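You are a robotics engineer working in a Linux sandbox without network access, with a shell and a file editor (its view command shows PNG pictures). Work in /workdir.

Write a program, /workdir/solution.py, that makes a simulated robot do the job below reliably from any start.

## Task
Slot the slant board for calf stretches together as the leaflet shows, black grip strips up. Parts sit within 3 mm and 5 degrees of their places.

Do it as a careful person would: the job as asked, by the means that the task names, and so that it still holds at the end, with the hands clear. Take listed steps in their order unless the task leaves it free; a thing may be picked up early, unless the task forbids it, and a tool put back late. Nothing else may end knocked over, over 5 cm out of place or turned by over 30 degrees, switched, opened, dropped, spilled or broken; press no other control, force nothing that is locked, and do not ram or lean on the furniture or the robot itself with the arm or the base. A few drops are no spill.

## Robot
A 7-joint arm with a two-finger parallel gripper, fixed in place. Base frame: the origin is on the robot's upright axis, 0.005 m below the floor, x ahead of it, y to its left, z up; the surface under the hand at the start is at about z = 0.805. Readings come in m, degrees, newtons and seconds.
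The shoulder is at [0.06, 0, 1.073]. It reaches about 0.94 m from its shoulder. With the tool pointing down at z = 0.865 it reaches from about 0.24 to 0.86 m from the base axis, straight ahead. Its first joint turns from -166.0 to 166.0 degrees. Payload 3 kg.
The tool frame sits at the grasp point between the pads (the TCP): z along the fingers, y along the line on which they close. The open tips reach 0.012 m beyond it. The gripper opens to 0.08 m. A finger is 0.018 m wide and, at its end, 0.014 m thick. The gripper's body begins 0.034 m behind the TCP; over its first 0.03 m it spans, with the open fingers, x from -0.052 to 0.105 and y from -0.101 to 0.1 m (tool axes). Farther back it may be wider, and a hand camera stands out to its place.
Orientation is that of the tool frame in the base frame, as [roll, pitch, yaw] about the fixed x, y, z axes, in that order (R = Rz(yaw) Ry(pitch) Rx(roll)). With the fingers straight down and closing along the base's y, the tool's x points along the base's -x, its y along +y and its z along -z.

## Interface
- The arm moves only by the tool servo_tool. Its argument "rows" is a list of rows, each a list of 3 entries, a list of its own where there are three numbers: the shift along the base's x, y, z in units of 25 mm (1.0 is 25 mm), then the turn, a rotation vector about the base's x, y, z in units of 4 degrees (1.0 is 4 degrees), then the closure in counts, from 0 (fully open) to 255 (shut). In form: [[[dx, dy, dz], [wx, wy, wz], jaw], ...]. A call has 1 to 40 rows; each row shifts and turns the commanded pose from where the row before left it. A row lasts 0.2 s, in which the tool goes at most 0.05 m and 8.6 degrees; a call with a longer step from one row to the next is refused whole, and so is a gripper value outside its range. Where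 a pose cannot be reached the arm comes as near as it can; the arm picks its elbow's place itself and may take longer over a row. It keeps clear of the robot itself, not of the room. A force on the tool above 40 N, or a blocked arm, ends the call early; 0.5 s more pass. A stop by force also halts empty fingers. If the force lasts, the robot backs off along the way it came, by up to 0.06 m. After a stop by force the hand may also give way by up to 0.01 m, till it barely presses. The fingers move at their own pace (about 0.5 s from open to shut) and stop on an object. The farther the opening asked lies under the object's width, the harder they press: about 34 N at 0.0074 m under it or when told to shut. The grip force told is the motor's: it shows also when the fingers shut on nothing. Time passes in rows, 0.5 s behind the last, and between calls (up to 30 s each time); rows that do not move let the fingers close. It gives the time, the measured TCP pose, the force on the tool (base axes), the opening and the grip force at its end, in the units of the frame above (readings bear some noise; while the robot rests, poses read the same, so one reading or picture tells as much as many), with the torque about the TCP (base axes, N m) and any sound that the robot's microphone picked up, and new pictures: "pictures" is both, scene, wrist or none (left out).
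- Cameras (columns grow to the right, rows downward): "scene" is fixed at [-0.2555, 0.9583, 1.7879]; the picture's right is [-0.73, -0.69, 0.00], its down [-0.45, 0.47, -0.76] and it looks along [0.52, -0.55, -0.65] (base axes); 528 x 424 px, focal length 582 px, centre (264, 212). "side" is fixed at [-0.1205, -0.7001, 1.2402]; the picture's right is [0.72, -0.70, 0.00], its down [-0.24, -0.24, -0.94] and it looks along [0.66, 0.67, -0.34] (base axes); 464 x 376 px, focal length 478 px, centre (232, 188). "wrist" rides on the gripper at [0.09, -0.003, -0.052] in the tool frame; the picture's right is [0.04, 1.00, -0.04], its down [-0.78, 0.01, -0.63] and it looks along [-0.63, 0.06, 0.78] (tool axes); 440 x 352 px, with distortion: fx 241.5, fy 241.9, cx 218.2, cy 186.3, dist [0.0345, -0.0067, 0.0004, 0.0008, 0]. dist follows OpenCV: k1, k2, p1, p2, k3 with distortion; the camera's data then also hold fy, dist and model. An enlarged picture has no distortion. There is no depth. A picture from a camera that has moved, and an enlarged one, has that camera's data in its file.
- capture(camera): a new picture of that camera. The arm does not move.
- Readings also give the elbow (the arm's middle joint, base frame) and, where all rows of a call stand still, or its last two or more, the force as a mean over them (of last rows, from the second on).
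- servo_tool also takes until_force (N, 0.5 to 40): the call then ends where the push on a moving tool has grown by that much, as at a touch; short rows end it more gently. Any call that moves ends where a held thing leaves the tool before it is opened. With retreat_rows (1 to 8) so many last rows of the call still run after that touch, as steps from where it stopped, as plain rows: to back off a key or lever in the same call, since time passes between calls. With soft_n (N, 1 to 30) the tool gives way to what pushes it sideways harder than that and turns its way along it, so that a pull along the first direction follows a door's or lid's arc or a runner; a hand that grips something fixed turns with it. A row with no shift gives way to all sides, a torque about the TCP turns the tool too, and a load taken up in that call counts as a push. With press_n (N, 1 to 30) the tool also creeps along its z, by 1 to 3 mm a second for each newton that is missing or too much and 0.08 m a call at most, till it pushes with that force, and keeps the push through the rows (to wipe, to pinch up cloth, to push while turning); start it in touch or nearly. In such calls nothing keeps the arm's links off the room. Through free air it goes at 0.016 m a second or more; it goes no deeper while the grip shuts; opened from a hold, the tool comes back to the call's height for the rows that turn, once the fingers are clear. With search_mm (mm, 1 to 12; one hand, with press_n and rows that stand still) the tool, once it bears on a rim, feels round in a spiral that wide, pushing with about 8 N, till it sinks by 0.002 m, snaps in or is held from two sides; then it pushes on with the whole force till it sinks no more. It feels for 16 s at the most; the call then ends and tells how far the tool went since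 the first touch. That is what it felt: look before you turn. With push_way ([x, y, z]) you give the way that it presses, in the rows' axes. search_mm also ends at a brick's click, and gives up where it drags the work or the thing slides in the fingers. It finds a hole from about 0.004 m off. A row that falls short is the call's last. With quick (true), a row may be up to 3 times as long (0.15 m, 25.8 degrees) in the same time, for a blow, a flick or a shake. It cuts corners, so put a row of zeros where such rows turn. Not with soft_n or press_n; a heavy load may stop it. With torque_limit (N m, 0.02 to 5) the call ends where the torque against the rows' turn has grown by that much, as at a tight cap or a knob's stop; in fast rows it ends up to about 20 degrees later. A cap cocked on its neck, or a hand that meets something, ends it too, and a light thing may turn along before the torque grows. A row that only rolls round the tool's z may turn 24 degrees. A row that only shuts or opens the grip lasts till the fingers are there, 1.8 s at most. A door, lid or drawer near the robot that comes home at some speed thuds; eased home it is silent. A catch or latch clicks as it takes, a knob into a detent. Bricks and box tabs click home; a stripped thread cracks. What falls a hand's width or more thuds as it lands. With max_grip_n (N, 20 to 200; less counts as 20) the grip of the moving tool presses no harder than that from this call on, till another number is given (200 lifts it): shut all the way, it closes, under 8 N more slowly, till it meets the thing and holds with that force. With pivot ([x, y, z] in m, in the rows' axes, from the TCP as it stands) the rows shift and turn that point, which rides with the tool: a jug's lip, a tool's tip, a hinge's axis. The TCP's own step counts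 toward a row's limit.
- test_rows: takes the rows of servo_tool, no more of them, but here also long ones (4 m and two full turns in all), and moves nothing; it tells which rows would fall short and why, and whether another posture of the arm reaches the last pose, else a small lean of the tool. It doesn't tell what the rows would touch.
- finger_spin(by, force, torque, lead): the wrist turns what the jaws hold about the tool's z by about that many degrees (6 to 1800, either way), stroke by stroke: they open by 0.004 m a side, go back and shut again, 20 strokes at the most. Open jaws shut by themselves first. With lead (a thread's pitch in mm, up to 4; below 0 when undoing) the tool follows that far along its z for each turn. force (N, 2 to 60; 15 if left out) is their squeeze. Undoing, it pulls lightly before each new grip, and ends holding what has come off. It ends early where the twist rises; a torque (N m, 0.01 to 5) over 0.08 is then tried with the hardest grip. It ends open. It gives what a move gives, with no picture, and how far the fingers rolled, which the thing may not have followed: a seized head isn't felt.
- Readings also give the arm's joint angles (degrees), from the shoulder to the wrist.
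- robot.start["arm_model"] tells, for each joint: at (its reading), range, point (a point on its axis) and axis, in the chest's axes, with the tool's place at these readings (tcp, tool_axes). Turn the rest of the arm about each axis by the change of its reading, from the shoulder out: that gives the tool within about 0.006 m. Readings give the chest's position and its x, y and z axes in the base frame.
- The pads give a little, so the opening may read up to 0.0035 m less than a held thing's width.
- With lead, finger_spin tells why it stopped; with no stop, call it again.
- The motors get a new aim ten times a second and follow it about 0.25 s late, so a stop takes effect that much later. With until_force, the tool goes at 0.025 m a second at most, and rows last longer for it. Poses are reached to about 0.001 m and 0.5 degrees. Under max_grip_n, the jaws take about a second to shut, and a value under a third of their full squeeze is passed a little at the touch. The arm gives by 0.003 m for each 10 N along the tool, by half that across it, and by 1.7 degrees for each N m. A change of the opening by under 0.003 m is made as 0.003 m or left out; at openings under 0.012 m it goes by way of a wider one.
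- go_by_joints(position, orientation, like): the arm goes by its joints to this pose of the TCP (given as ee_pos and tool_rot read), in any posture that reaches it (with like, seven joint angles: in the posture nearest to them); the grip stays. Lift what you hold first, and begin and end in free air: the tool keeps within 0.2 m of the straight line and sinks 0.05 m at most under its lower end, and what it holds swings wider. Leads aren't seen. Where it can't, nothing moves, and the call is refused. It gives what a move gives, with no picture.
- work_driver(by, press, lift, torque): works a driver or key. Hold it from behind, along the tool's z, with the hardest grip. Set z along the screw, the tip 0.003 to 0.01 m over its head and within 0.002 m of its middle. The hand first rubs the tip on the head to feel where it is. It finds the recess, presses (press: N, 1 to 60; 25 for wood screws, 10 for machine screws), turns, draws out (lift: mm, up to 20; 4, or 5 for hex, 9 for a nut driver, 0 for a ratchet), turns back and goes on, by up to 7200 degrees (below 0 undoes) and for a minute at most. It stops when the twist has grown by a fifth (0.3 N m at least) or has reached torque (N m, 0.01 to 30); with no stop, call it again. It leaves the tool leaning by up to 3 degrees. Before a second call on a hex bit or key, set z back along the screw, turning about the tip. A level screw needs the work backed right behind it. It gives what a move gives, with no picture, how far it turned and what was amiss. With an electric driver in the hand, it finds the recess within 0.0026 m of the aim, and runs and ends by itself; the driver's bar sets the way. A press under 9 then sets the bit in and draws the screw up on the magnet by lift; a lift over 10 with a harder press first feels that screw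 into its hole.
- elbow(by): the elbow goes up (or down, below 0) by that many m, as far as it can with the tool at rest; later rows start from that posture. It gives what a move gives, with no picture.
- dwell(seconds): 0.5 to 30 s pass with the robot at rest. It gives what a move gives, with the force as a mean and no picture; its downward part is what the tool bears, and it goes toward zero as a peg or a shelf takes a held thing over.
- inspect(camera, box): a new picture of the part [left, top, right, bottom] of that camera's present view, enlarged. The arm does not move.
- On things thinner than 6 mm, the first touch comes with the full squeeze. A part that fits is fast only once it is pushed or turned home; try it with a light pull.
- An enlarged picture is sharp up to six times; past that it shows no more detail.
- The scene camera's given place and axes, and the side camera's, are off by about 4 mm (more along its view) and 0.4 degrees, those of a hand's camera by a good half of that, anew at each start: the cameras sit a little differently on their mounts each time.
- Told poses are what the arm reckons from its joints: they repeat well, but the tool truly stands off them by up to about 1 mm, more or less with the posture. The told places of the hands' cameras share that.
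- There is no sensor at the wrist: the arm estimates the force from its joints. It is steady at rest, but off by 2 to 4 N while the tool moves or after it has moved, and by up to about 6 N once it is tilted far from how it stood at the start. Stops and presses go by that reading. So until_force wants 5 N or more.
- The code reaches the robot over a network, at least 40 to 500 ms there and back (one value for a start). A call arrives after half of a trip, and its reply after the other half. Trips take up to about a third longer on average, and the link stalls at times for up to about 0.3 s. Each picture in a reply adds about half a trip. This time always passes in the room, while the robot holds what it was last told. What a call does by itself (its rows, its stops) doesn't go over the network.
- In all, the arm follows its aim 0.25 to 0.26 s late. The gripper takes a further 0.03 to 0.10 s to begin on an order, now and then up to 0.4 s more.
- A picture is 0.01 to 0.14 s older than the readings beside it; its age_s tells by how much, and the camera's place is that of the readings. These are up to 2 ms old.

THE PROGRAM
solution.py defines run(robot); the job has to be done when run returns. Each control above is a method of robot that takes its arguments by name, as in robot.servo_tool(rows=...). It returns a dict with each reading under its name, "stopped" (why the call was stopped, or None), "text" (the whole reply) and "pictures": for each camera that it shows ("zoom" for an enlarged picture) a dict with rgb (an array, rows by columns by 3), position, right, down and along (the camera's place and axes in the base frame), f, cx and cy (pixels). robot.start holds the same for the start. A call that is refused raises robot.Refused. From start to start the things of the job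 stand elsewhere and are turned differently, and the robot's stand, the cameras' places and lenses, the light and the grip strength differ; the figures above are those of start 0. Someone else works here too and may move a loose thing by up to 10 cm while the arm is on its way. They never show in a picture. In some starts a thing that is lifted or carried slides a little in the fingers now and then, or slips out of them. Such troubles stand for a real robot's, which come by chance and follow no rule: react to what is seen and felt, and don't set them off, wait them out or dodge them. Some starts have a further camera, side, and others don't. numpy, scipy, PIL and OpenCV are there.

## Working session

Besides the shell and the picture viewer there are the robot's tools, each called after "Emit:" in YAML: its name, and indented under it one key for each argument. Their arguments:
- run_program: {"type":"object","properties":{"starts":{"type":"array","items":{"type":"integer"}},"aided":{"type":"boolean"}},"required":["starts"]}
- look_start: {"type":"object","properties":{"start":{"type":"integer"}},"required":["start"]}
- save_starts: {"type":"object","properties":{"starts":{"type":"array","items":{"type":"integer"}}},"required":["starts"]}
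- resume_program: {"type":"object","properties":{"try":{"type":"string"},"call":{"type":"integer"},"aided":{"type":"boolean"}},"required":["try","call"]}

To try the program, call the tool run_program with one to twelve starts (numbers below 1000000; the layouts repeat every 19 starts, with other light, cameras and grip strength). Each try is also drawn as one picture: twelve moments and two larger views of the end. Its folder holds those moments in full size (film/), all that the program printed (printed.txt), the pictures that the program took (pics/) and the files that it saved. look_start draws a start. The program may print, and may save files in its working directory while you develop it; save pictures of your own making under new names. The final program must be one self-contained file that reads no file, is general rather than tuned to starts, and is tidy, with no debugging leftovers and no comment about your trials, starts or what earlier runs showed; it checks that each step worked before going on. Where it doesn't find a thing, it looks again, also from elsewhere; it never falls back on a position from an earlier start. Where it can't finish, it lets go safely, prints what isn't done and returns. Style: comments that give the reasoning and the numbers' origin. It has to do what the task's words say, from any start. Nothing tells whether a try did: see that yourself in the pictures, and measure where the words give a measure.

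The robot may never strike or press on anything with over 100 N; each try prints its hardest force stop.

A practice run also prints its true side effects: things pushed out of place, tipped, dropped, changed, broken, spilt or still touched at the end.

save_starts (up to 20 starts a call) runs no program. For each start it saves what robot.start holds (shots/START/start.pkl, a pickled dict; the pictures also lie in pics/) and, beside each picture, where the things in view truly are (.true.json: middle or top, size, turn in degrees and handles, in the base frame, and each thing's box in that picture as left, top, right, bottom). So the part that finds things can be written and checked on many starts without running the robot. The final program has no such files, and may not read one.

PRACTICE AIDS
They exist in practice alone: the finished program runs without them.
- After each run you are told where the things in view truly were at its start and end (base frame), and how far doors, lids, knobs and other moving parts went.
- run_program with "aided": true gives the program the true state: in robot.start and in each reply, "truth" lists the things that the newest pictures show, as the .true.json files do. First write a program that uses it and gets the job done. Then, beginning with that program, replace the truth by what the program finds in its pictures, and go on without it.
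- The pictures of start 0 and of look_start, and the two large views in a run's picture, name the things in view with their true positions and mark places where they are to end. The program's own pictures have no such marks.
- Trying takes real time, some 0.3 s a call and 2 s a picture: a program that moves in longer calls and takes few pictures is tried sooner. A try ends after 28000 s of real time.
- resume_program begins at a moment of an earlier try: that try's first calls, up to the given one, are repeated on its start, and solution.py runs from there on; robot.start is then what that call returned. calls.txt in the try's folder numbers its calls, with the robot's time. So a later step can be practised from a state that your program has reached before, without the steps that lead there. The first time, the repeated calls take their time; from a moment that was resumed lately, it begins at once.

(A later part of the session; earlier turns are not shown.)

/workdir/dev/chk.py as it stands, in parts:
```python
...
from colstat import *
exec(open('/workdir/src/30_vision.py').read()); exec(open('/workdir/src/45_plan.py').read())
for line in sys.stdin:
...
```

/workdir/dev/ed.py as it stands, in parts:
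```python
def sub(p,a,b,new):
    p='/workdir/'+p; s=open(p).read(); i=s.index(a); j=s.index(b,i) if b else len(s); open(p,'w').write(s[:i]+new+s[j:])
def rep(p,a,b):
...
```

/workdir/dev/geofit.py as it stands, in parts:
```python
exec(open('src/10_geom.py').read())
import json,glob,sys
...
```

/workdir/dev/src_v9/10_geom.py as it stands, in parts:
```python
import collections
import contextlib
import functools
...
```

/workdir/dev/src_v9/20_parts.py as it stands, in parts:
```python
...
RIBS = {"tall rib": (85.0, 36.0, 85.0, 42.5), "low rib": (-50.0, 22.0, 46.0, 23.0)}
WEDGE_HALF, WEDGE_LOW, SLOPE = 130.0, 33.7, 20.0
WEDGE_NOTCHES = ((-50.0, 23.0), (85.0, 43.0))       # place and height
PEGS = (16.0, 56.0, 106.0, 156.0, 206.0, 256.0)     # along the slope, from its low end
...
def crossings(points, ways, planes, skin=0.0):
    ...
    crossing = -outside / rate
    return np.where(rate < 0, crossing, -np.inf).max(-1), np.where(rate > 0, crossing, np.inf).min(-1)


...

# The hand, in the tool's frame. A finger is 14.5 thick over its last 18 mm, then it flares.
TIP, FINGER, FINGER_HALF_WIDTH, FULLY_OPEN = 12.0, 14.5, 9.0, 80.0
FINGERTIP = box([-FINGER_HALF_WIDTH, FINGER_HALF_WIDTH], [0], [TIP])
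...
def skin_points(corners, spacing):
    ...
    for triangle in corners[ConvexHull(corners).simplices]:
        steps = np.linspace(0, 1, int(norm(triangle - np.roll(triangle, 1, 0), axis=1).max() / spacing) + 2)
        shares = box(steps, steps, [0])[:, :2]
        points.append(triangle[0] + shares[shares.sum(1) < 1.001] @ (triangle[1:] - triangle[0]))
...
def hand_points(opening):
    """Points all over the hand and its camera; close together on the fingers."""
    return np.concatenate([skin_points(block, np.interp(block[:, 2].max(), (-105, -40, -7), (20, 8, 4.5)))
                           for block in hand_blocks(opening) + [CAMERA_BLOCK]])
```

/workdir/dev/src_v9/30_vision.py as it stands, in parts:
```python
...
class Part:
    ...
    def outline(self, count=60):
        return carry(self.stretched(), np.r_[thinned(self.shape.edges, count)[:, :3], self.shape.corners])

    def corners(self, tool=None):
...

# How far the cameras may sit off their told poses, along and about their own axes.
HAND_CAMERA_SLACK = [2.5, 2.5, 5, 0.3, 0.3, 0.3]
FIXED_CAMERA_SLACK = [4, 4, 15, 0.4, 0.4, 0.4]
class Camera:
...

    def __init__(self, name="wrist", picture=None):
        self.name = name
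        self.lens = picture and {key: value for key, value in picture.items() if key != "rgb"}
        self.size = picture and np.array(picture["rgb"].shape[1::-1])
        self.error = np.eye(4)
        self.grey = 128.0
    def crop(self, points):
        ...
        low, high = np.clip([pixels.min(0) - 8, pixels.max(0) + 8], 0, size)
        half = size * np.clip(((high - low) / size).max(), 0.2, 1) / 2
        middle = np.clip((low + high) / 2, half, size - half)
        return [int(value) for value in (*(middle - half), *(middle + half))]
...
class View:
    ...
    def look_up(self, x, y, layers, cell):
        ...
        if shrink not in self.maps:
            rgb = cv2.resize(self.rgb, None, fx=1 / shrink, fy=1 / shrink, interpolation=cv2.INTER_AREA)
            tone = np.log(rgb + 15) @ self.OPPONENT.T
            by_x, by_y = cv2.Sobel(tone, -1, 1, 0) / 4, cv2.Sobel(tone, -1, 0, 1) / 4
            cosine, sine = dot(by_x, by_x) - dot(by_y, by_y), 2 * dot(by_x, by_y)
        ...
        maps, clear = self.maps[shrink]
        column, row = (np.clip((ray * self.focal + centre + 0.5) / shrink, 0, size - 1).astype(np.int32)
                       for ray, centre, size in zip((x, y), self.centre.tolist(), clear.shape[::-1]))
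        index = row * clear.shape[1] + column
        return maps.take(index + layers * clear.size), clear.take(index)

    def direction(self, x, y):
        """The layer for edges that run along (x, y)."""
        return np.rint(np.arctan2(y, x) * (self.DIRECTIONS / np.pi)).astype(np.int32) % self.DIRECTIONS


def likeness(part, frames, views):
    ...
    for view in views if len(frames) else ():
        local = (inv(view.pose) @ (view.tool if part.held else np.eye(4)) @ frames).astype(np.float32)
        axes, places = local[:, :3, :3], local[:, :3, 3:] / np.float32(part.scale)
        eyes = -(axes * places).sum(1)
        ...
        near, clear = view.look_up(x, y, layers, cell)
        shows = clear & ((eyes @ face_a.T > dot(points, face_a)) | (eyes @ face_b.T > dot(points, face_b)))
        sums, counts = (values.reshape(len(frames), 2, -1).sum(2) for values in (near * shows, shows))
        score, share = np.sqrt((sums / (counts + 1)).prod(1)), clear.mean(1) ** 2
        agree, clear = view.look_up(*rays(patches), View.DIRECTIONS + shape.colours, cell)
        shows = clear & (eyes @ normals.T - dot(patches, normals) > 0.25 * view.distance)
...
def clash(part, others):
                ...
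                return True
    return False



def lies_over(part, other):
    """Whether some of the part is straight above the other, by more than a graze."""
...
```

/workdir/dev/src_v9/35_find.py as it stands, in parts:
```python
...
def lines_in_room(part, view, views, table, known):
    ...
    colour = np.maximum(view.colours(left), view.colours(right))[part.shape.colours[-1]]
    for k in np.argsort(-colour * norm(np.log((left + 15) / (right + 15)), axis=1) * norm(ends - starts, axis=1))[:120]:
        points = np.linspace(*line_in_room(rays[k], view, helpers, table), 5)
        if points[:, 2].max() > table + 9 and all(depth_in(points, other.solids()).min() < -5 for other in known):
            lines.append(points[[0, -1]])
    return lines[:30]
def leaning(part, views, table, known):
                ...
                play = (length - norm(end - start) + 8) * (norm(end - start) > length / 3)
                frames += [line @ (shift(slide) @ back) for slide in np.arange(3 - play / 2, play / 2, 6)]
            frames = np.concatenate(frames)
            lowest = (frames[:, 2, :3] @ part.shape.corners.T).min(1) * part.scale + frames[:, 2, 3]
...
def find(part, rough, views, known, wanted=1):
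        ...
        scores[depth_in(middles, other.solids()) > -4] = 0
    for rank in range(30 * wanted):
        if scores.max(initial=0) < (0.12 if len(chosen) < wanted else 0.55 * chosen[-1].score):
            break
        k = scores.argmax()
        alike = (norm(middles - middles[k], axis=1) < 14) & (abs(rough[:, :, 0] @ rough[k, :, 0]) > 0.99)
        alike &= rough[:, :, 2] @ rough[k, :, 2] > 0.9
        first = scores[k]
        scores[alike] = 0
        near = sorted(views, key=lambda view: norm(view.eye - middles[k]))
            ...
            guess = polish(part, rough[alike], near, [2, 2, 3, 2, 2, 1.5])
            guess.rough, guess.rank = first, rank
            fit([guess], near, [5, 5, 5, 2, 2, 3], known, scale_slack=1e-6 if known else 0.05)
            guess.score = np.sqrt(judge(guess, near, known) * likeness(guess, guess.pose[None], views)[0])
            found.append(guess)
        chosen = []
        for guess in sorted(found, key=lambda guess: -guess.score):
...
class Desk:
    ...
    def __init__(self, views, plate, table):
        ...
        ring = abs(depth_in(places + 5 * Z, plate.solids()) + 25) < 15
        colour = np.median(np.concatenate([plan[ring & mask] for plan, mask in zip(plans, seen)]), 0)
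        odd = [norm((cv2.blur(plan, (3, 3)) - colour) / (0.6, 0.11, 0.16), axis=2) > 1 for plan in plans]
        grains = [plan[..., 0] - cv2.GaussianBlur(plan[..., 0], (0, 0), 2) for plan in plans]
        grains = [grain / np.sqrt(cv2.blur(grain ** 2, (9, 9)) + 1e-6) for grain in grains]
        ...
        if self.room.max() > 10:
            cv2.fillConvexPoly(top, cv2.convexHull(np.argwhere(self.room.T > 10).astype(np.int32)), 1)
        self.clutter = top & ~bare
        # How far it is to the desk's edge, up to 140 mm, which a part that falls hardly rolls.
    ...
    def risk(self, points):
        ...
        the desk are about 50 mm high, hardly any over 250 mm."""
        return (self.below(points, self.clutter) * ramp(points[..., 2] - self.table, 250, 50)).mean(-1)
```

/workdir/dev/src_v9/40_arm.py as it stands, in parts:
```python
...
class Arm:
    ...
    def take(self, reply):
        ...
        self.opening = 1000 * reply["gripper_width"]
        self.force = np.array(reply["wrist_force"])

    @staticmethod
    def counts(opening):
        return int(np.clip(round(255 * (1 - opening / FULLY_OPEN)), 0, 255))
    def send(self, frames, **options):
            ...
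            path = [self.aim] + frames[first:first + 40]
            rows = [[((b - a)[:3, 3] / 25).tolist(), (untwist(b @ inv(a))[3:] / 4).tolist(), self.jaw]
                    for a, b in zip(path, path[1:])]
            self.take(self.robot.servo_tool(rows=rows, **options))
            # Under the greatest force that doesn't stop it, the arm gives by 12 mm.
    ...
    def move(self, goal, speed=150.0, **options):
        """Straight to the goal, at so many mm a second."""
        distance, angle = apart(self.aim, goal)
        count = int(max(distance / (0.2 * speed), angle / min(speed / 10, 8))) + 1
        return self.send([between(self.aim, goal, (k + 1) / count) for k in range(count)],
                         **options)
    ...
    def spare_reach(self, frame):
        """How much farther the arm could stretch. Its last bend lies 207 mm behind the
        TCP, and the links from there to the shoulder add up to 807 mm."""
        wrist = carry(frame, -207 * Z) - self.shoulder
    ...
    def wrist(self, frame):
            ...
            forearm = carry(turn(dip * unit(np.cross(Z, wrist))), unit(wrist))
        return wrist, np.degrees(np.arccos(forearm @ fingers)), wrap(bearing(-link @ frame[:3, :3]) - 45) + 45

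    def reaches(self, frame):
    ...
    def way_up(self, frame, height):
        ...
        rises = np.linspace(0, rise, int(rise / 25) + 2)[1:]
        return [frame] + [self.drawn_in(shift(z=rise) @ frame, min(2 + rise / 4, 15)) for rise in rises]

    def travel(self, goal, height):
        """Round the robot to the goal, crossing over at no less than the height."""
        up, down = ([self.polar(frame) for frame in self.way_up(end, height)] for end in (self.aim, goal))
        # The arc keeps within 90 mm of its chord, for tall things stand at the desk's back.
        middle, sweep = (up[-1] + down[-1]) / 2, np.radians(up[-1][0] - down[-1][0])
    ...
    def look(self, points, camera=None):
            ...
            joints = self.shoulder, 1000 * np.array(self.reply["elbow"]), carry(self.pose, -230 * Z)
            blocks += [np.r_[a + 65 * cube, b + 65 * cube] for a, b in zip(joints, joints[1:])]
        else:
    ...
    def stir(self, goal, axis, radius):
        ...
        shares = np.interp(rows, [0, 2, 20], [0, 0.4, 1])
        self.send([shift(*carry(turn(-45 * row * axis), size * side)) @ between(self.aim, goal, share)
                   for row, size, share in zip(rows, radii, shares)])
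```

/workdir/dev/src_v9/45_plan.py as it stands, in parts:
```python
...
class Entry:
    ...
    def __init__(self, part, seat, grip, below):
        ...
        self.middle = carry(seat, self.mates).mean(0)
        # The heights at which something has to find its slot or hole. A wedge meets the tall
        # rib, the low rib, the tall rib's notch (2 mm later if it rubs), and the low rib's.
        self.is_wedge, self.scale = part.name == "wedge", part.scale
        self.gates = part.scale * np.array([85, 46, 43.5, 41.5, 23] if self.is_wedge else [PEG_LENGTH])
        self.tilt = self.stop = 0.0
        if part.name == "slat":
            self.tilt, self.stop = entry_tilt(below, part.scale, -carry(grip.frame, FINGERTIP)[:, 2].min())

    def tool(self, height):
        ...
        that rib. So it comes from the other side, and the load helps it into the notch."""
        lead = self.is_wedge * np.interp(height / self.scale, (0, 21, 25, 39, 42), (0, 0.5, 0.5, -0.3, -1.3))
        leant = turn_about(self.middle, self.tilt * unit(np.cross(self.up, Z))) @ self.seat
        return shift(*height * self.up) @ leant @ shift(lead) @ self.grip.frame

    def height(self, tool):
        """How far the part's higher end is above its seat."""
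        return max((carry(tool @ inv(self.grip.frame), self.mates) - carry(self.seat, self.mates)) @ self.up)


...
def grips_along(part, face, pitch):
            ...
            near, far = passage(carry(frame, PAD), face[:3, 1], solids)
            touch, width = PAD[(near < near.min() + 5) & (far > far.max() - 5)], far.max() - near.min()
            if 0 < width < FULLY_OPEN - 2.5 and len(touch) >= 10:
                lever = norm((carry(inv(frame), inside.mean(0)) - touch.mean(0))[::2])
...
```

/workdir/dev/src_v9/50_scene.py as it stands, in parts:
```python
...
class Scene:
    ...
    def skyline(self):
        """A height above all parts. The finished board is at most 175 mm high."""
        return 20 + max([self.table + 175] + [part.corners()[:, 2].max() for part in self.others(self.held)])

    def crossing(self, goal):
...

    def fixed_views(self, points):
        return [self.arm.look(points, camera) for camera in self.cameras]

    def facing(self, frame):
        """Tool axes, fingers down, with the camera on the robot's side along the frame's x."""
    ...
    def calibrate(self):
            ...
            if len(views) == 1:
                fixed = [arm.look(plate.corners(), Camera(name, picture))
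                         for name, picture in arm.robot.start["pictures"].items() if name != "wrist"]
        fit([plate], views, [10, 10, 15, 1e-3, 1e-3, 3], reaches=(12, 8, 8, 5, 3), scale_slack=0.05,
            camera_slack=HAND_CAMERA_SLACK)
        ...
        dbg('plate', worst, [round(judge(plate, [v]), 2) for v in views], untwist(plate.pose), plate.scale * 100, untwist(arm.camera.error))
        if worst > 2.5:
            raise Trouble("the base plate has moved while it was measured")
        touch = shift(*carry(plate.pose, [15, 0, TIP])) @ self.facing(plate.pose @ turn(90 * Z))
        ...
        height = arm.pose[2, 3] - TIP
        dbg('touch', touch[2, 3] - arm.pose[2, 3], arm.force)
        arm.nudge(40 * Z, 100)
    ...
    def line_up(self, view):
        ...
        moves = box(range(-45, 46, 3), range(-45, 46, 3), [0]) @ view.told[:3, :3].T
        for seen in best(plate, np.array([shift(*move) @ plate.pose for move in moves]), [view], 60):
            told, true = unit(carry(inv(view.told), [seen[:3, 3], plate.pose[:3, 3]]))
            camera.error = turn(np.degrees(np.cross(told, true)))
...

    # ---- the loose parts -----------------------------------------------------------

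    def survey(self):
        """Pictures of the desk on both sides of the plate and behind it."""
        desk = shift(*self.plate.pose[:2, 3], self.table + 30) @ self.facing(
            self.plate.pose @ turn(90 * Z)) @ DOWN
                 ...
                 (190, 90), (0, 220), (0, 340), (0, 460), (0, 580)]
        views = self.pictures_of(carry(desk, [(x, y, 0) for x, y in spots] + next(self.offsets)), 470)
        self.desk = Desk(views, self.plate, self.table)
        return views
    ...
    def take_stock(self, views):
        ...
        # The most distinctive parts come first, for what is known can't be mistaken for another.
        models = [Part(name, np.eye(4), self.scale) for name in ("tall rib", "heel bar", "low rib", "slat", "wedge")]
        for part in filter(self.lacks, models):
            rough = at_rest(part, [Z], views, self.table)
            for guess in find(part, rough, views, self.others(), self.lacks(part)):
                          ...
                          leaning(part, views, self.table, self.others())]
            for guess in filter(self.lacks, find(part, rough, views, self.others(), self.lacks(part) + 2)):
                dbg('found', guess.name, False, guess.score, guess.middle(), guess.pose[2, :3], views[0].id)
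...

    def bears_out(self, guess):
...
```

```bash
cd /workdir; cat > /tmp/e.py <<'EOF'
from ed import *
# ---------------- 10
rep('src/10_geom.py', 'import collections\n', '''"""Slots the slant board together: ribs, wedges, heel bar and slats, in the leaflet's order.

The parts are found by fitting edge models of them to the pictures. The base plate comes first;
it gives the kit's scale and the desk's height, and the cameras are calibrated on it. Each part
is then looked at closely, picked up, measured in the fingers, lowered onto its seat with a
light circling motion, and counted as built in only once it is seen to be home. A part that has
been moved or has fallen is sought again, and is set upright by way of the desk if need be.
"""

import collections
''')
# ---------------- 20
p='src/20_parts.py'
rep(p, """    return np.where(rate < 0, crossing, -np.inf).max(-1), np.where(rate > 0, crossing, np.inf).min(-1)
""", """    return (np.where(rate < 0, crossing, -np.inf).max(-1),
            np.where(rate > 0, crossing, np.inf).min(-1))
""")
rep(p, """        steps = np.linspace(0, 1, int(norm(triangle - np.roll(triangle, 1, 0), axis=1).max() / spacing) + 2)
""", """        longest = norm(triangle - np.roll(triangle, 1, 0), axis=1).max()
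        steps = np.linspace(0, 1, int(longest / spacing) + 2)
""")
rep(p, """    return np.concatenate([skin_points(block, np.interp(block[:, 2].max(), (-105, -40, -7), (20, 8, 4.5)))
                           for block in hand_blocks(opening) + [CAMERA_BLOCK]])
""", """    blocks = hand_blocks(opening) + [CAMERA_BLOCK]
    spacings = np.interp([block[:, 2].max() for block in blocks], (-105, -40, -7), (20, 8, 4.5))
    return np.concatenate(list(map(skin_points, blocks, spacings)))

""")
rep(p, "# The hand, in the tool's frame. A finger is 14.5 thick over its last 18 mm, then it flares.\n",
"# The hand, in the tool's frame, by the robot's data and its outline in the fixed cameras.\n# A finger is 14.5 thick over its last 18 mm, then it flares.\n")
rep(p, "WEDGE_HALF, WEDGE_LOW, SLOPE = 130.0, 33.7, 20.0\n", "WEDGE_HALF, WEDGE_LOW, SLOPE = 130.0, 33.7, 20.0    # half length, height of the low end, angle\n")
# ---------------- 30
p='src/30_vision.py'
rep(p, """        return carry(self.stretched(), np.r_[thinned(self.shape.edges, count)[:, :3], self.shape.corners])
""", """        points = thinned(self.shape.edges, count)[:, :3]
        return carry(self.stretched(), np.r_[points, self.shape.corners])
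""")
rep(p, """            rgb = cv2.resize(self.rgb, None, fx=1 / shrink, fy=1 / shrink, interpolation=cv2.INTER_AREA)
""", """            rgb = cv2.resize(self.rgb, None, fx=1 / shrink, fy=1 / shrink,
                             interpolation=cv2.INTER_AREA)
""")
rep(p, """        column, row = (np.clip((ray * self.focal + centre + 0.5) / shrink, 0, size - 1).astype(np.int32)
                       for ray, centre, size in zip((x, y), self.centre.tolist(), clear.shape[::-1]))
""", """        column, row = (
            np.clip((ray * self.focal + centre + 0.5) / shrink, 0, size - 1).astype(np.int32)
            for ray, centre, size in zip((x, y), self.centre.tolist(), clear.shape[::-1]))
""")
rep(p, """        return np.rint(np.arctan2(y, x) * (self.DIRECTIONS / np.pi)).astype(np.int32) % self.DIRECTIONS
""", """        steps = np.rint(np.arctan2(y, x) * (self.DIRECTIONS / np.pi))
        return steps.astype(np.int32) % self.DIRECTIONS
""")
rep(p, """        local = (inv(view.pose) @ (view.tool if part.held else np.eye(4)) @ frames).astype(np.float32)
""", """        parent = view.tool if part.held else np.eye(4)
        local = (inv(view.pose) @ parent @ frames).astype(np.float32)
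""")
rep(p, """        shows = clear & ((eyes @ face_a.T > dot(points, face_a)) | (eyes @ face_b.T > dot(points, face_b)))
        sums, counts = (values.reshape(len(frames), 2, -1).sum(2) for values in (near * shows, shows))
""", """        shows = clear & ((eyes @ face_a.T > dot(points, face_a))
                         | (eyes @ face_b.T > dot(points, face_b)))
        sums, counts = (row.reshape(len(frames), 2, -1).sum(2) for row in (near * shows, shows))
""")
rep(p, "    return False\n\n\n\ndef lies_over", "    return False\n\n\ndef lies_over")
rep(p, """    def __init__(self, name="wrist", picture=None):
        self.name = name
        self.lens = picture and {key: value for key, value in picture.items() if key != "rgb"}
        self.size = picture and np.array(picture["rgb"].shape[1::-1])
""", """    def __init__(self, name, picture):
        self.name = name
        self.lens = {key: value for key, value in picture.items() if key != "rgb"}
        self.size = np.array(picture["rgb"].shape[1::-1])
""")
rep(p, "# How far the cameras may sit off their told poses, along and about their own axes.\n",
"# How far the cameras may sit off their told poses, along and about their own axes, by the\n# robot's data.\n")
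rep(p, """        half = size * np.clip(((high - low) / size).max(), 0.2, 1) / 2
""", """        # Enlarging stays sharp up to six times, so the box is a fifth of the picture at least.
        half = size * np.clip(((high - low) / size).max(), 0.2, 1) / 2
""")
# ---------------- 35
p='src/35_find.py'
rep(p, """    for k in np.argsort(-colour * norm(np.log((left + 15) / (right + 15)), axis=1) * norm(ends - starts, axis=1))[:120]:
""", """    contrast = norm(np.log((left + 15) / (right + 15)), axis=1)
    for k in np.argsort(-colour * contrast * norm(ends - starts, axis=1))[:120]:
""")
rep(p, """        if points[:, 2].max() > table + 9 and all(depth_in(points, other.solids()).min() < -5 for other in known):
""", """        if (points[:, 2].max() > table + FELT + 1
                and all(depth_in(points, other.solids()).min() < -5 for other in known)):
""")
rep(p, """                frames += [line @ (shift(slide) @ back) for slide in np.arange(3 - play / 2, play / 2, 6)]
""", """                slides = np.arange(3 - play / 2, play / 2, 6)
                frames += [line @ (shift(slide) @ back) for slide in slides]
""")
rep(p, """    for rank in range(30 * wanted):
        if scores""", """    for _ in range(30 * wanted):
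        # A rough pose scores about half of what it does once it is fitted.
        if scores""")
rep(p, """        alike = (norm(middles - middles[k], axis=1) < 14) & (abs(rough[:, :, 0] @ rough[k, :, 0]) > 0.99)
        alike &= rough[:, :, 2] @ rough[k, :, 2] > 0.9
        first = scores[k]
""", """        alike = norm(middles - middles[k], axis=1) < 14
        alike &= abs(rough[:, :, 0] @ rough[k, :, 0]) > 0.99
        alike &= rough[:, :, 2] @ rough[k, :, 2] > 0.9
""")
rep(p, "            guess.rough, guess.rank = first, rank\n", "")
rep(p, """            guess.score = np.sqrt(judge(guess, near, known) * likeness(guess, guess.pose[None], views)[0])
""", """            guess.score = np.sqrt(judge(guess, near, known)
                                  * likeness(guess, guess.pose[None], views)[0])
""")
rep(p, """        colour = np.median(np.concatenate([plan[ring & mask] for plan, mask in zip(plans, seen)]), 0)
        odd = [norm((cv2.blur(plan, (3, 3)) - colour) / (0.6, 0.11, 0.16), axis=2) > 1 for plan in plans]
""", """        samples = np.concatenate([plan[ring & mask] for plan, mask in zip(plans, seen)])
        # Shadows change the brightness a lot, but the hue hardly.
        colour, spread = np.median(samples, 0), (0.6, 0.11, 0.16)
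        odd = [norm((cv2.blur(plan, (3, 3)) - colour) / spread, axis=2) > 1 for plan in plans]
""")
rep(p, """            cv2.fillConvexPoly(top, cv2.convexHull(np.argwhere(self.room.T > 10).astype(np.int32)), 1)
""", """            cells = np.argwhere(self.room.T > 10).astype(np.int32)
            cv2.fillConvexPoly(top, cv2.convexHull(cells), 1)
""")
rep(p, """        return (self.below(points, self.clutter) * ramp(points[..., 2] - self.table, 250, 50)).mean(-1)
""", """        low = ramp(points[..., 2] - self.table, 250, 50)
        return (self.below(points, self.clutter) * low).mean(-1)
""")
# ---------------- 40
p='src/40_arm.py'
s=open('/workdir/'+p).read(); open('/workdir/'+p,'w').write('\n'+s)
rep(p, """            rows = [[((b - a)[:3, 3] / 25).tolist(), (untwist(b @ inv(a))[3:] / 4).tolist(), self.jaw]
                    for a, b in zip(path, path[1:])]
""", """            # The rows' units are 25 mm and 4 degrees.
            rows = [[((b - a)[:3, 3] / 25).tolist(), (untwist(b @ inv(a))[3:] / 4).tolist(),
                     self.jaw] for a, b in zip(path, path[1:])]
""")
rep(p, """        distance, angle = apart(self.aim, goal)
        count""", """        distance, angle = apart(self.aim, goal)
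        # A row lasts 0.2 s and may turn the tool by 8.6 degrees.
        count""")
rep(p, """        return wrist, np.degrees(np.arccos(forearm @ fingers)), wrap(bearing(-link @ frame[:3, :3]) - 45) + 45
""", """        bend = np.degrees(np.arccos(forearm @ fingers))
        return wrist, bend, wrap(bearing(-link @ frame[:3, :3]) - 45) + 45
""")
rep(p, """        TCP, and the links from there to the shoulder add up to 807 mm.""", """        TCP and 88 mm from the wrist; upper arm and forearm add up to 719 mm.""")
rep(p, """        return [frame] + [self.drawn_in(shift(z=rise) @ frame, min(2 + rise / 4, 15)) for rise in rises]
""", """        return [frame] + [self.drawn_in(shift(z=z) @ frame, min(2 + z / 4, 15)) for z in rises]
""")
rep(p, """        up, down = ([self.polar(frame) for frame in self.way_up(end, height)] for end in (self.aim, goal))
""", """        up, down = (list(map(self.polar, self.way_up(end, height))) for end in (self.aim, goal))
""")
rep(p, """        self.send([shift(*carry(turn(-45 * row * axis), size * side)) @ between(self.aim, goal, share)
                   for row, size, share in zip(rows, radii, shares)])
""", """        offsets = [carry(turn(-45 * row * axis), size * side) for row, size in zip(rows, radii)]
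        self.send([shift(*offset) @ between(self.aim, goal, share)
                   for offset, share in zip(offsets, shares)])
""")
rep(p, """            blocks += [np.r_[a + 65""", """            # The arm's links, some 130 mm thick, may be in the picture too.
            blocks += [np.r_[a + 65""")
# ---------------- 45
p='src/45_plan.py'
rep(p, """        self.gates = part.scale * np.array([85, 46, 43.5, 41.5, 23] if self.is_wedge else [PEG_LENGTH])
""", """        gates = [85, 46, 43.5, 41.5, 23] if self.is_wedge else [PEG_LENGTH]
        self.gates = part.scale * np.array(gates)
""")
rep(p, """        # The heights at which something has to find its slot or hole. A wedge meets the tall
        # rib, the low rib, the tall rib's notch (2 mm later if it rubs), and the low rib's.
        self.is_wedge, self.scale = part.name == "wedge", part.scale
""", """        self.is_wedge, self.scale = part.name == "wedge", part.scale
        # The heights at which something has to find its slot or hole. A wedge meets the tall
        # rib, the low rib, the tall rib's notch (2 mm later if it rubs), and the low rib's.
        # A rib's tab is as long as a peg.
""")
rep(p, """            self.tilt, self.stop = entry_tilt(below, part.scale, -carry(grip.frame, FINGERTIP)[:, 2].min())
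""", """            depth = -carry(grip.frame, FINGERTIP)[:, 2].min()
            self.tilt, self.stop = entry_tilt(below, part.scale, depth)
""")
rep(p, """        lead = self.is_wedge * np.interp(height / self.scale, (0, 21, 25, 39, 42), (0, 0.5, 0.5, -0.3, -1.3))
""", """        lead = np.interp(height / self.scale, (0, 21, 25, 39, 42), (0, 0.5, 0.5, -0.3, -1.3))
""")
rep(p, "@ shift(lead) @", "@ shift(lead * self.is_wedge) @")
rep(p, """        return max((carry(tool @ inv(self.grip.frame), self.mates) - carry(self.seat, self.mates)) @ self.up)
""", """        gaps = carry(tool @ inv(self.grip.frame), self.mates) - carry(self.seat, self.mates)
        return max(gaps @ self.up)
""")
rep(p, """            touch, width = PAD[(near < near.min() + 5) & (far > far.max() - 5)], far.max() - near.min()
""", """            touch = PAD[(near < near.min() + 5) & (far > far.max() - 5)]
            width = far.max() - near.min()
""")
# ---------------- 50
p='src/50_scene.py'
rep(p, """        return 20 + max([self.table + 175] + [part.corners()[:, 2].max() for part in self.others(self.held)])
""", """        tops = [part.corners()[:, 2].max() for part in self.others(self.held)]
        return 20 + max([self.table + 175] + tops)
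""")
rep(p, """                fixed = [arm.look(plate.corners(), Camera(name, picture))
                         for name, picture in arm.robot.start["pictures"].items() if name != "wrist"]
""", """                pictures = arm.robot.start["pictures"]
                fixed = [arm.look(plate.corners(), Camera(name, pictures[name]))
                         for name in pictures if name != "wrist"]
""")
rep(p, """        for seen in best(plate, np.array([shift(*move) @ plate.pose for move in moves]), [view], 60):
""", """        shifted = np.array([shift(*move) @ plate.pose for move in moves])
        for seen in best(plate, shifted, [view], 60):
""")
rep(p, """        views = self.pictures_of(carry(desk, [(x, y, 0) for x, y in spots] + next(self.offsets)), 470)
""", """        points = carry(desk, [(x, y, 0) for x, y in spots] + next(self.offsets))
        views = self.pictures_of(points, 470)
""")
rep(p, '''        """Pictures of the desk on both sides of the plate and behind it."""
''', '''        """Pictures of the desk behind the plate and on both sides of it, as far as the arm
        reaches. At steps of 120 mm, each place is in three of them."""
''')
rep(p, """        models = [Part(name, np.eye(4), self.scale) for name in ("tall rib", "heel bar", "low rib", "slat", "wedge")]
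""", """        models = [Part(name, np.eye(4), self.scale)
                  for name in ("tall rib", "heel bar", "low rib", "slat", "wedge")]
""")
rep(p, """            for guess in filter(self.lacks, find(part, rough, views, self.others(), self.lacks(part) + 2)):
""", """            guesses = find(part, rough, views, self.others(), self.lacks(part) + 2)
            for guess in filter(self.lacks, guesses):
""")
rep(p, """                    guess.pose = guess.pose @ shift(z=-BARS["heel bar"][2] * self.scale) @ turn(180 * X)
""", """                    height = BARS["heel bar"][2] * self.scale
                    guess.pose = guess.pose @ shift(z=-height) @ turn(180 * X)
""")
rep(p, """                fit([whole], [view], 1e-4, self.loose + [held], (4, 2.5, 1.5, 1), [2, 2, 5, 0.1, 0.1, 0.2])
""", """                fit([whole], [view], 1e-4, self.loose + [held], reaches=(4, 2.5, 1.5, 1),
                    camera_slack=[2, 2, 5, 0.1, 0.1, 0.2])
""")
rep(p, """            scores, least = likeness(held, twists(slips) @ held.pose, views), max(seen.score + 0.08, GONE)
            scores /= 1 + norm(slips, axis=1) / 100
""", """            scores = likeness(held, twists(slips) @ held.pose, views)
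            scores /= 1 + norm(slips, axis=1) / 100
            # The best of so many fits gains a little by chance, so a slip has to be well ahead.
            least = max(seen.score + 0.08, GONE)
""")
rep(p, """            fit([seen], views, [1, 1, 0.7, 0.5, 0.3, 1], self.others(part), reaches=(2, 1.2, 0.8, 0.6))
""", """            fit([seen], views, [1, 1, 0.7, 0.5, 0.3, 1], self.others(part), (2, 1.2, 0.8, 0.6))
""")
rep(p, """        rough = best(plate, rough[norm(middles_of(plate, rough) - plate.middle(), axis=1) < 200], views, 2000)
""", """        near = norm(middles_of(plate, rough) - plate.middle(), axis=1) < 200
        rough = best(plate, rough[near], views, 2000)
""")
rep(p, """        if worst > 2.5:
""", """        # The arm's errors account for 1 mm or so.
        if worst > 2.5:
""")
# ---------------- 55
p='src/55_planner.py'
rep(p, """                and self.arm.reaches(tool) and not any(close(tool, other, 60, 25) for other in self.barred)):
""", """                and self.arm.reaches(tool)
                and not any(close(tool, other, 60, 25) for other in self.barred)):
""")
rep(p, """            way_up = self.arm.way_up(tool @ shift(z=-APPROACH), top + 30)
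""", """            way_in = [tool @ shift(z=-back) for back in (0, 15, 30, APPROACH)]
            way_up = self.arm.way_up(way_in[-1], top + 30)
""")
rep(p, """                if (all(self.hand_fits(tool @ shift(z=-back), opening, others) for back in (0, 15, 30, APPROACH))
""", """                if (all(self.hand_fits(frame, opening, others) for frame in way_in)
""")
rep(p, """            cost += max(tilt_of(tool) - 45, 0) / 10 + 10 * self.scene.desk.risk(carry(tool, HAND_SKETCH))
""", """            cost += max(tilt_of(tool) - 45, 0) / 10
            cost += 10 * self.scene.desk.risk(carry(tool, HAND_SKETCH))
""")
rep(p, """            tilts = np.degrees(np.arccos(np.clip(-grips[0].frame[:3, 2] @ np.c_[part.pose[2, :3], up], -1, 1)))
            if left <= most_turns and tilts.max() < 92:
                options.append((self.cost(part, grips[0]) + 10 * left + tilts @ tilts / 2000, grips, up))
""", """            # The hand's tilts as it takes the part and as it sets it down.
            cosines = -grips[0].frame[:3, 2] @ np.c_[part.pose[2, :3], up]
            tilts = np.degrees(np.arccos(cosines.clip(-1, 1)))
            if left <= most_turns and tilts.max() < 92:
                cost = self.cost(part, grips[0]) + 10 * left + tilts @ tilts / 2000
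                options.append((cost, grips, up))
""")
rep(p, """            for grip in sorted(grips, key=lambda grip: self.cost(part, grip)) if self.failed else grips:
                own = hand_points(round(grip.width))
                if (self.tilt_fits(placed @ grip.frame, 0)
                        and (carry(placed @ grip.frame, own)[:, 2] > np.where(own[:, 2] > -37, 0, 8)).all()):
                    opening = self.arm.spare_reach(part.pose @ grip.frame) > 0 and self.opening_for(part, grip, obstacles)
""", """            if self.failed:
                grips = sorted(grips, key=lambda grip: self.cost(part, grip))
            for grip in grips:
                tool, own = placed @ grip.frame, hand_points(round(grip.width))
                if (self.tilt_fits(tool, 0)
                        and (carry(tool, own)[:, 2] > np.where(own[:, 2] > KNUCKLES, 0, 8)).all()
                        and self.arm.spare_reach(part.pose @ grip.frame) > 0):
                    opening = self.opening_for(part, grip, obstacles)
""")
rep(p, "HAND_SKETCH = thinned(hand_points(FULLY_OPEN)[hand_points(FULLY_OPEN)[:, 2] < -37], 120)\n",
"KNUCKLES = -37.0    # where the fingers end and the hand's body begins, along the tool\nHAND_SKETCH = thinned(hand_points(FULLY_OPEN)[hand_points(FULLY_OPEN)[:, 2] < KNUCKLES], 120)\n")
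rep(p, """        floor = np.where(own[:, 2] > -37, -1.5, np.where(desk.below(points, desk.clutter), 32, 8))
""", """        floor = np.where(desk.below(points, desk.clutter), 32.0, 8.0)
        floor[own[:, 2] > KNUCKLES] = -1.5
""")
rep(p, """        return any(self.moves(part, obstacles, left - 1)) if left else self.fitting_move(part, obstacles)
""", """        if left:
            return any(self.moves(part, obstacles, left - 1))
        return self.fitting_move(part, obstacles) is not None
""")
rep(p, """            room = desk.below(outline, desk.room).min(1).clip(max=20 + model.corners()[:, 2].max() / 6)
            worth""", """            enough = 20 + model.corners()[:, 2].max() / 6
            room = desk.below(outline, desk.room).min(1).clip(max=enough)
            # Room counts most; then a short way, an easy reach and a distance from the edge.
            worth""")
rep(p, """            worth -= 30 * sum(norm((desk.spots - spot)[:, :2], axis=1) < 50 for spot in self.used_spots)
""", """            for spot in self.used_spots:
                worth -= 30 * (norm((desk.spots - spot)[:, :2], axis=1) < 50)
""")
rep(p, """                if (all(depth_in(placed.outline(), other.solids()).max() < -12 for other in obstacles)
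                        and self.opening_for(placed, grip, obstacles) and self.can_go_on(placed, obstacles)):
""", """                gap = -max(depth_in(placed.outline(), other.solids()).max() for other in obstacles)
                if (gap > 12 and self.opening_for(placed, grip, obstacles)
                        and self.can_go_on(placed, obstacles)):
""")
rep(p, """            for grip, opening, up in itertools.islice(self.moves(part, scene.others(), most_turns), 8):
""", """            moves = self.moves(part, scene.others(), most_turns)
            for grip, opening, up in itertools.islice(moves, 8):
""")
rep(p, """                room, gap = desk.below(outline + step, desk.room), -depth_in(outline + step, solids).max()
""", """                room = desk.below(outline + step, desk.room)
                gap = -depth_in(outline + step, solids).max()
""")
rep(p, """                if (inland > 0).mean() > 0.9 and length > 20 and (length <= 40 or (room[front] > 0).mean() > 0.8):
""", """                harmless = length <= 40 or (room[front] > 0).mean() > 0.8
                if (inland > 0).mean() > 0.9 and length > 20 and harmless:
""")
rep(p, """                    worth -= 20 * sum(norm(part.middle() + step - spot) < 25 for spot in self.used_spots)
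                    options.append((cost - worth, step))
""", """                    used = sum(norm(part.middle() + step - spot) < 25 for spot in self.used_spots)
                    options.append((cost - worth + 20 * used, step))
""")
rep(p, """        ways = [(middle - (BARS[part.name][0] * part.scale + 20) * way, [bearing(way)]) for way in ends]
""", """        ways = [(middle - (BARS[part.name][0] * part.scale + 20) * way, [bearing(way)])
                for way in ends]
""")
rep(p, """        options = sorted(itertools.product((True, False), ways),
                         key=lambda option: sum(norm((option[1][0] - tip)[:2]) < 20 for tip in self.touched))
        for choosy, (point, headings) in options:
""", """        options = [(sum(norm((point - tip)[:2]) < 20 for tip in self.touched), choosy, point, fan)
                   for choosy in (True, False) for point, fan in ways]
        for _, choosy, point, headings in sorted(options, key=lambda option: option[0]):
""")
rep(p, """                stages = [part.at(shift(*share * step) @ part.pose) for share in (1, 0.75, 0.5, 0.25)]
""", """                stages = [part.at(shift(*k / 4 * step) @ part.pose) for k in (4, 3, 2, 1)]
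""")
rep(p, """        self.failed = []    # tool poses at which a grip has failed
        self.barred = []    # and""", """        self.failed = []        # tool poses at which a grip has failed
        self.barred = []        # and""")
# ---------------- 60
p='src/60_job.py'
rep(p, """                if close(part.pose, scene.plate.pose @ place, 20, 35) and self.presses[len(scene.built)] < 4:
""", """                if (close(part.pose, scene.plate.pose @ place, 20, 35)
                        and self.presses[len(scene.built)] < 4):
""")
rep(p, """            views = scene.close_views((tool[:3, 3] + part.middle()) / 2, arm.polar(tool)[3], around.reshape(-1, 3))
""", """            views = scene.close_views((tool[:3, 3] + part.middle()) / 2, arm.polar(tool)[3],
                                      around.reshape(-1, 3))
""")
rep(p, """        if not (close(grip.frame, self.move.grip.frame, 3, 3) or self.planner.opening_for(spot, grip, scene.others())):
""", """        if not (close(grip.frame, self.move.grip.frame, 3, 3)
                or self.planner.opening_for(spot, grip, scene.others())):
""")
rep(p, """        for radius, force in zip((1.8, 2.2, 2.2, 2.6, 2.6, 3.5, 3.5, 3), (7, 7, 7, 8, 9, 9, 11, 11)):
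            for gate in gates:
                if entry.height(arm.aim) > gate + 5 and arm.move(entry.tool(gate + 1), 15, until_force=force):
""", """        # The circles grow from round to round. The force starts just above the 5 N that the arm
        # can tell from its own errors.
        radii, forces = (1.8, 2.2, 2.2, 2.6, 2.6, 3.5, 3.5, 3), (7, 7, 7, 8, 9, 9, 11, 11)
        for radius, force in zip(radii, forces):
            for gate in gates:
                if (entry.height(arm.aim) > gate + 5
                        and arm.move(entry.tool(gate + 1), 15, until_force=force)):
""")
rep(p, """            gates = np.r_[height - 2, height - 4.5, height - 7, entry.gates[entry.gates < height - 8]]
""", """            gates = np.r_[height - np.array([2, 4.5, 7]), entry.gates[entry.gates < height - 8]]
""")
rep(p, """        amiss = []
        for some in (bars[3:], bars[:3]):
            views = scene.close_views(some[1].middle(), 0, np.concatenate([bar.corners() for bar in bars]))
""", """        corners, amiss = np.concatenate([bar.corners() for bar in bars]), []
        for some in (bars[3:], bars[:3]):
            views = scene.close_views(some[1].middle(), 0, corners)
""")
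rep(p, """        print("Not done: all parts were put in, but the last look did not show every bar on its seat.")""",
"""        print("Not done: all parts were put in, but not every bar was seen to be on its seat.")""")
sub(p, "\n        def show(what):", "        arm.move(entry.tool(clear + 12)", "")
s=open('/workdir/'+p).read()
import re
s=re.sub(r"show\('(\w+)'\)", r"dbg('\1', *_where(arm, entry))", s); open('/workdir/'+p,'w').write(s)
open('/workdir/dev/hooks.py','a').write("""
def _where(arm, entry): return ((carry(arm.pose @ inv(entry.grip.frame), entry.mates) - carry(entry.seat, entry.mates)) @ entry.seat[:3, :3]).ravel(), 'aim', entry.height(arm.aim), 'stop', entry.stop, entry.tilt
""")
rep(p, """        if scene.held:
            self.tries += 1
""", """        if scene.held:
            # Three goes at what the part was picked up for; then it is put down, to be taken anew.
            self.tries += 1
""")
EOF
cd dev; PYTHONPATH=. python3 /tmp/e.py; cd ..; ./final.sh; awk 'length>100 {print FILENAME":"FNR": "$0}' solution.py; wc -l solution.py; grep -n "dbg\|\.id\b" solution.py
python3 - <<'EOF'
import ast,re
s=open('/workdir/solution.py').read(); t=ast.parse(s)
names=[n.name for n in ast.walk(t) if isinstance(n,(ast.FunctionDef,ast.ClassDef))]+[x.id for n in t.body if isinstance(n,ast.Assign) for x in ast.walk(n.targets[0]) if isinstance(x,ast.Name)]
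print('unused',[n for n in set(names) if len(re.findall(r'\b'+n+r'\b',s))<2])
for f in ast.walk(t):
    if isinstance(f,ast.FunctionDef):
        st={x.id for x in ast.walk(f) if isinstance(x,ast.Name) and isinstance(x.ctx,ast.Store)}|{a.arg for a in f.args.args}
        ld={x.id for x in ast.walk(f) if isinstance(x,ast.Name) and isinstance(x.ctx,ast.Load)}
        if st-ld-{'_'}: print(f.name, st-ld)
at={x.attr for x in ast.walk(t) if isinstance(x,ast.Attribute) and isinstance(x.ctx,ast.Store)}-{x.attr for x in ast.walk(t) if isinstance(x,ast.Attribute) and isinstance(x.ctx,ast.Load)}
print(at)
print([m.start() for m in re.finditer(r'\n\n\n\n',s)], [s[:m.start()].count('\n') for m in re.finditer(r'[^\n]\n\n# -----',s)])
EOF
```

```text
solution.py:2088:         free = [part for part in scene.loose if not any(lies_over(other, part) for other in scene.loose)]
2497 solution.py
unused ['fixed_views']
tilt_fits {'self'}
{'force'}
[] [18]
```

```bash
cd /workdir; cat > /tmp/e.py <<'EOF'
from ed import *
rep('src/50_scene.py', """    def fixed_views(self, points):
        return [self.arm.look(points, camera) for camera in self.cameras]

""", "")
rep('src/40_arm.py', """        self.force = np.array(reply["wrist_force"])
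""", "")
rep('src/55_planner.py', "    def tilt_fits(self, tool, table):", "    @staticmethod\n    def tilt_fits(tool, table):")
rep('src/55_planner.py', """        free = [part for part in scene.loose if not any(lies_over(other, part) for other in scene.loose)]
""", """        free = [part for part in scene.loose
                if not any(lies_over(other, part) for other in scene.loose)]
""")
sub('src/50_scene.py', "        # What counts is where the part is against the build", "        across = abs(held.pose", """        for view in views[1:]:
            self.line_up_again(view)
""")
rep('src/50_scene.py', """    # ---- the loose parts ---""", '''    def line_up_again(self, view):
        """What counts is where a held part is against the build. So a fixed camera is set by
        the build as the hand's camera has last measured it, if enough of that shows."""
        whole, before = joined([self.plate] + self.built), view.camera.error
        others = self.loose + [self.held]
        if view.shows(self.plate.outline()).mean() > 0.3:
            fit([whole], [view], 1e-4, others, reaches=(4, 2.5, 1.5, 1),
                camera_slack=[2, 2, 5, 0.1, 0.1, 0.2])
            dbg('relined', view.camera.name, judge(whole, [view], others), untwist(inv(before) @ view.camera.error))
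            if judge(whole, [view], others) < SEEN:
                view.camera.error = before

    # ---- the loose parts ---''')
rep('src/60_job.py', '''        """Whether the action worked. If not, the trouble is told and counted."""
''', '''        """Whether the action worked. If not, the trouble is told and counted. A picture with
        nothing of use in it may leave a fit without a solution; that is a trouble too."""
''')
rep('src/60_job.py', "except (Trouble, self.arm.robot.Refused) as trouble", "except (Trouble, self.arm.robot.Refused, ValueError) as trouble")
EOF
cd dev; PYTHONPATH=. python3 /tmp/e.py; cd ..; cat dev/x_stress.py; grep -n "Camera(" dev/common.py dev/replay.py dev/state.py dev/t14.py
```

```text
# test harness: lets carried parts fall at random moments
_P_DROP = {'tall rib': 0.3, 'low rib': 0.4, 'wedge': 0.3, 'heel bar': 0.5, 'slat': 0.4}
_st = dict(rng=None, left=None, n=0)
_pick0 = Job.pick
def _pick(self, move):
    _st['left'] = None
    _pick0(self, move)
    rng = _st['rng'] = _st['rng'] or np.random.default_rng(int(abs(sum(self.arm.robot.start['pictures'].get('scene', {'position': [1]})['position'])) * 1e5) + 1)
    if rng.random() < _P_DROP[move.part.name] * (0.25 if move.spot else 1) and _st['n'] < 5:
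        _st['left'] = int(rng.integers(2, 24) if rng.random() < 0.75 else rng.integers(24, 50))
Job.pick = _pick
_lg0 = Job.let_go
def _lg(self, part): _st['left'] = None; _lg0(self, part)
Job.let_go = _lg
_send1 = Arm.send
def _send2(self, frames, **o):
    k = _st['left']
    if k is None or o: 
        if o: _st['left'] = None
        return _send1(self, frames, **o)
    if k >= len(frames):
        _st['left'] -= len(frames); return _send1(self, frames)
    _st['left'] = None; _st['n'] += 1
    path = ([self.aim] + frames + [frames[-1]] * 3)[:k + 4]
    if k > 30: _send1(self, path[1:21]); path = path[20:]; k -= 20
    rows = [[((b - a)[:3, 3] / 25).tolist(), (untwist(b @ inv(a))[3:] / 4).tolist(), self.jaw if i < k else self.counts(self.opening + 6)] for i, (a, b) in enumerate(zip(path, path[1:]))]
    self.take(self.robot.servo_tool(rows=rows)); self.aim = self.pose if self.reply['stopped'] else path[-1]
    dbg('TESTDROP', self.pose[:3, 3])
    self.take(self.robot.servo_tool(rows=[[[0, 0, 0], [0, 0, 0], 255]] * 2))
    raise Trouble('TEST DROP')
Arm.send = _send2
_att = Job.attempt
_pr = print; _msgs = []
def print(*a, **k):
    if k or not str(a[0]).startswith('Trouble'): _pr(*a, **k)
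dev/replay.py:4:    cams=[Camera() for _ in L['cam']]; cam=cams[0]
```

```bash
cd /workdir; sed -i 's/, arm\.force)/)/' src/50_scene.py; sed -i 's/Camera() for/Camera("wrist",{"rgb":np.zeros((352,440,3))}) for/' dev/replay.py; EXTRA=dev/x_stress.py ./build.sh; cat dev/ev.sh
```

```text
#!/bin/bash
# ev.sh RUN : compact event list with call numbers
awk '/^ +#/{n=$1} /^=====/{s=$2" "$3; st=$(NF-2)} /^(TROUBLE|DRAG|TESTDROP|found .* False|Traceback)/ && !/TROUBLE TEST/{print n, "[" st "]", $0}' /workdir/runs/$1/trace.txt | sed -E 's/ +/ /g; s/\[ /[/g; s/TROUBLE (the )?//; s/([0-9]{2,})\.[0-9]*/\1/g' | cut -c1-${2:-110}
```

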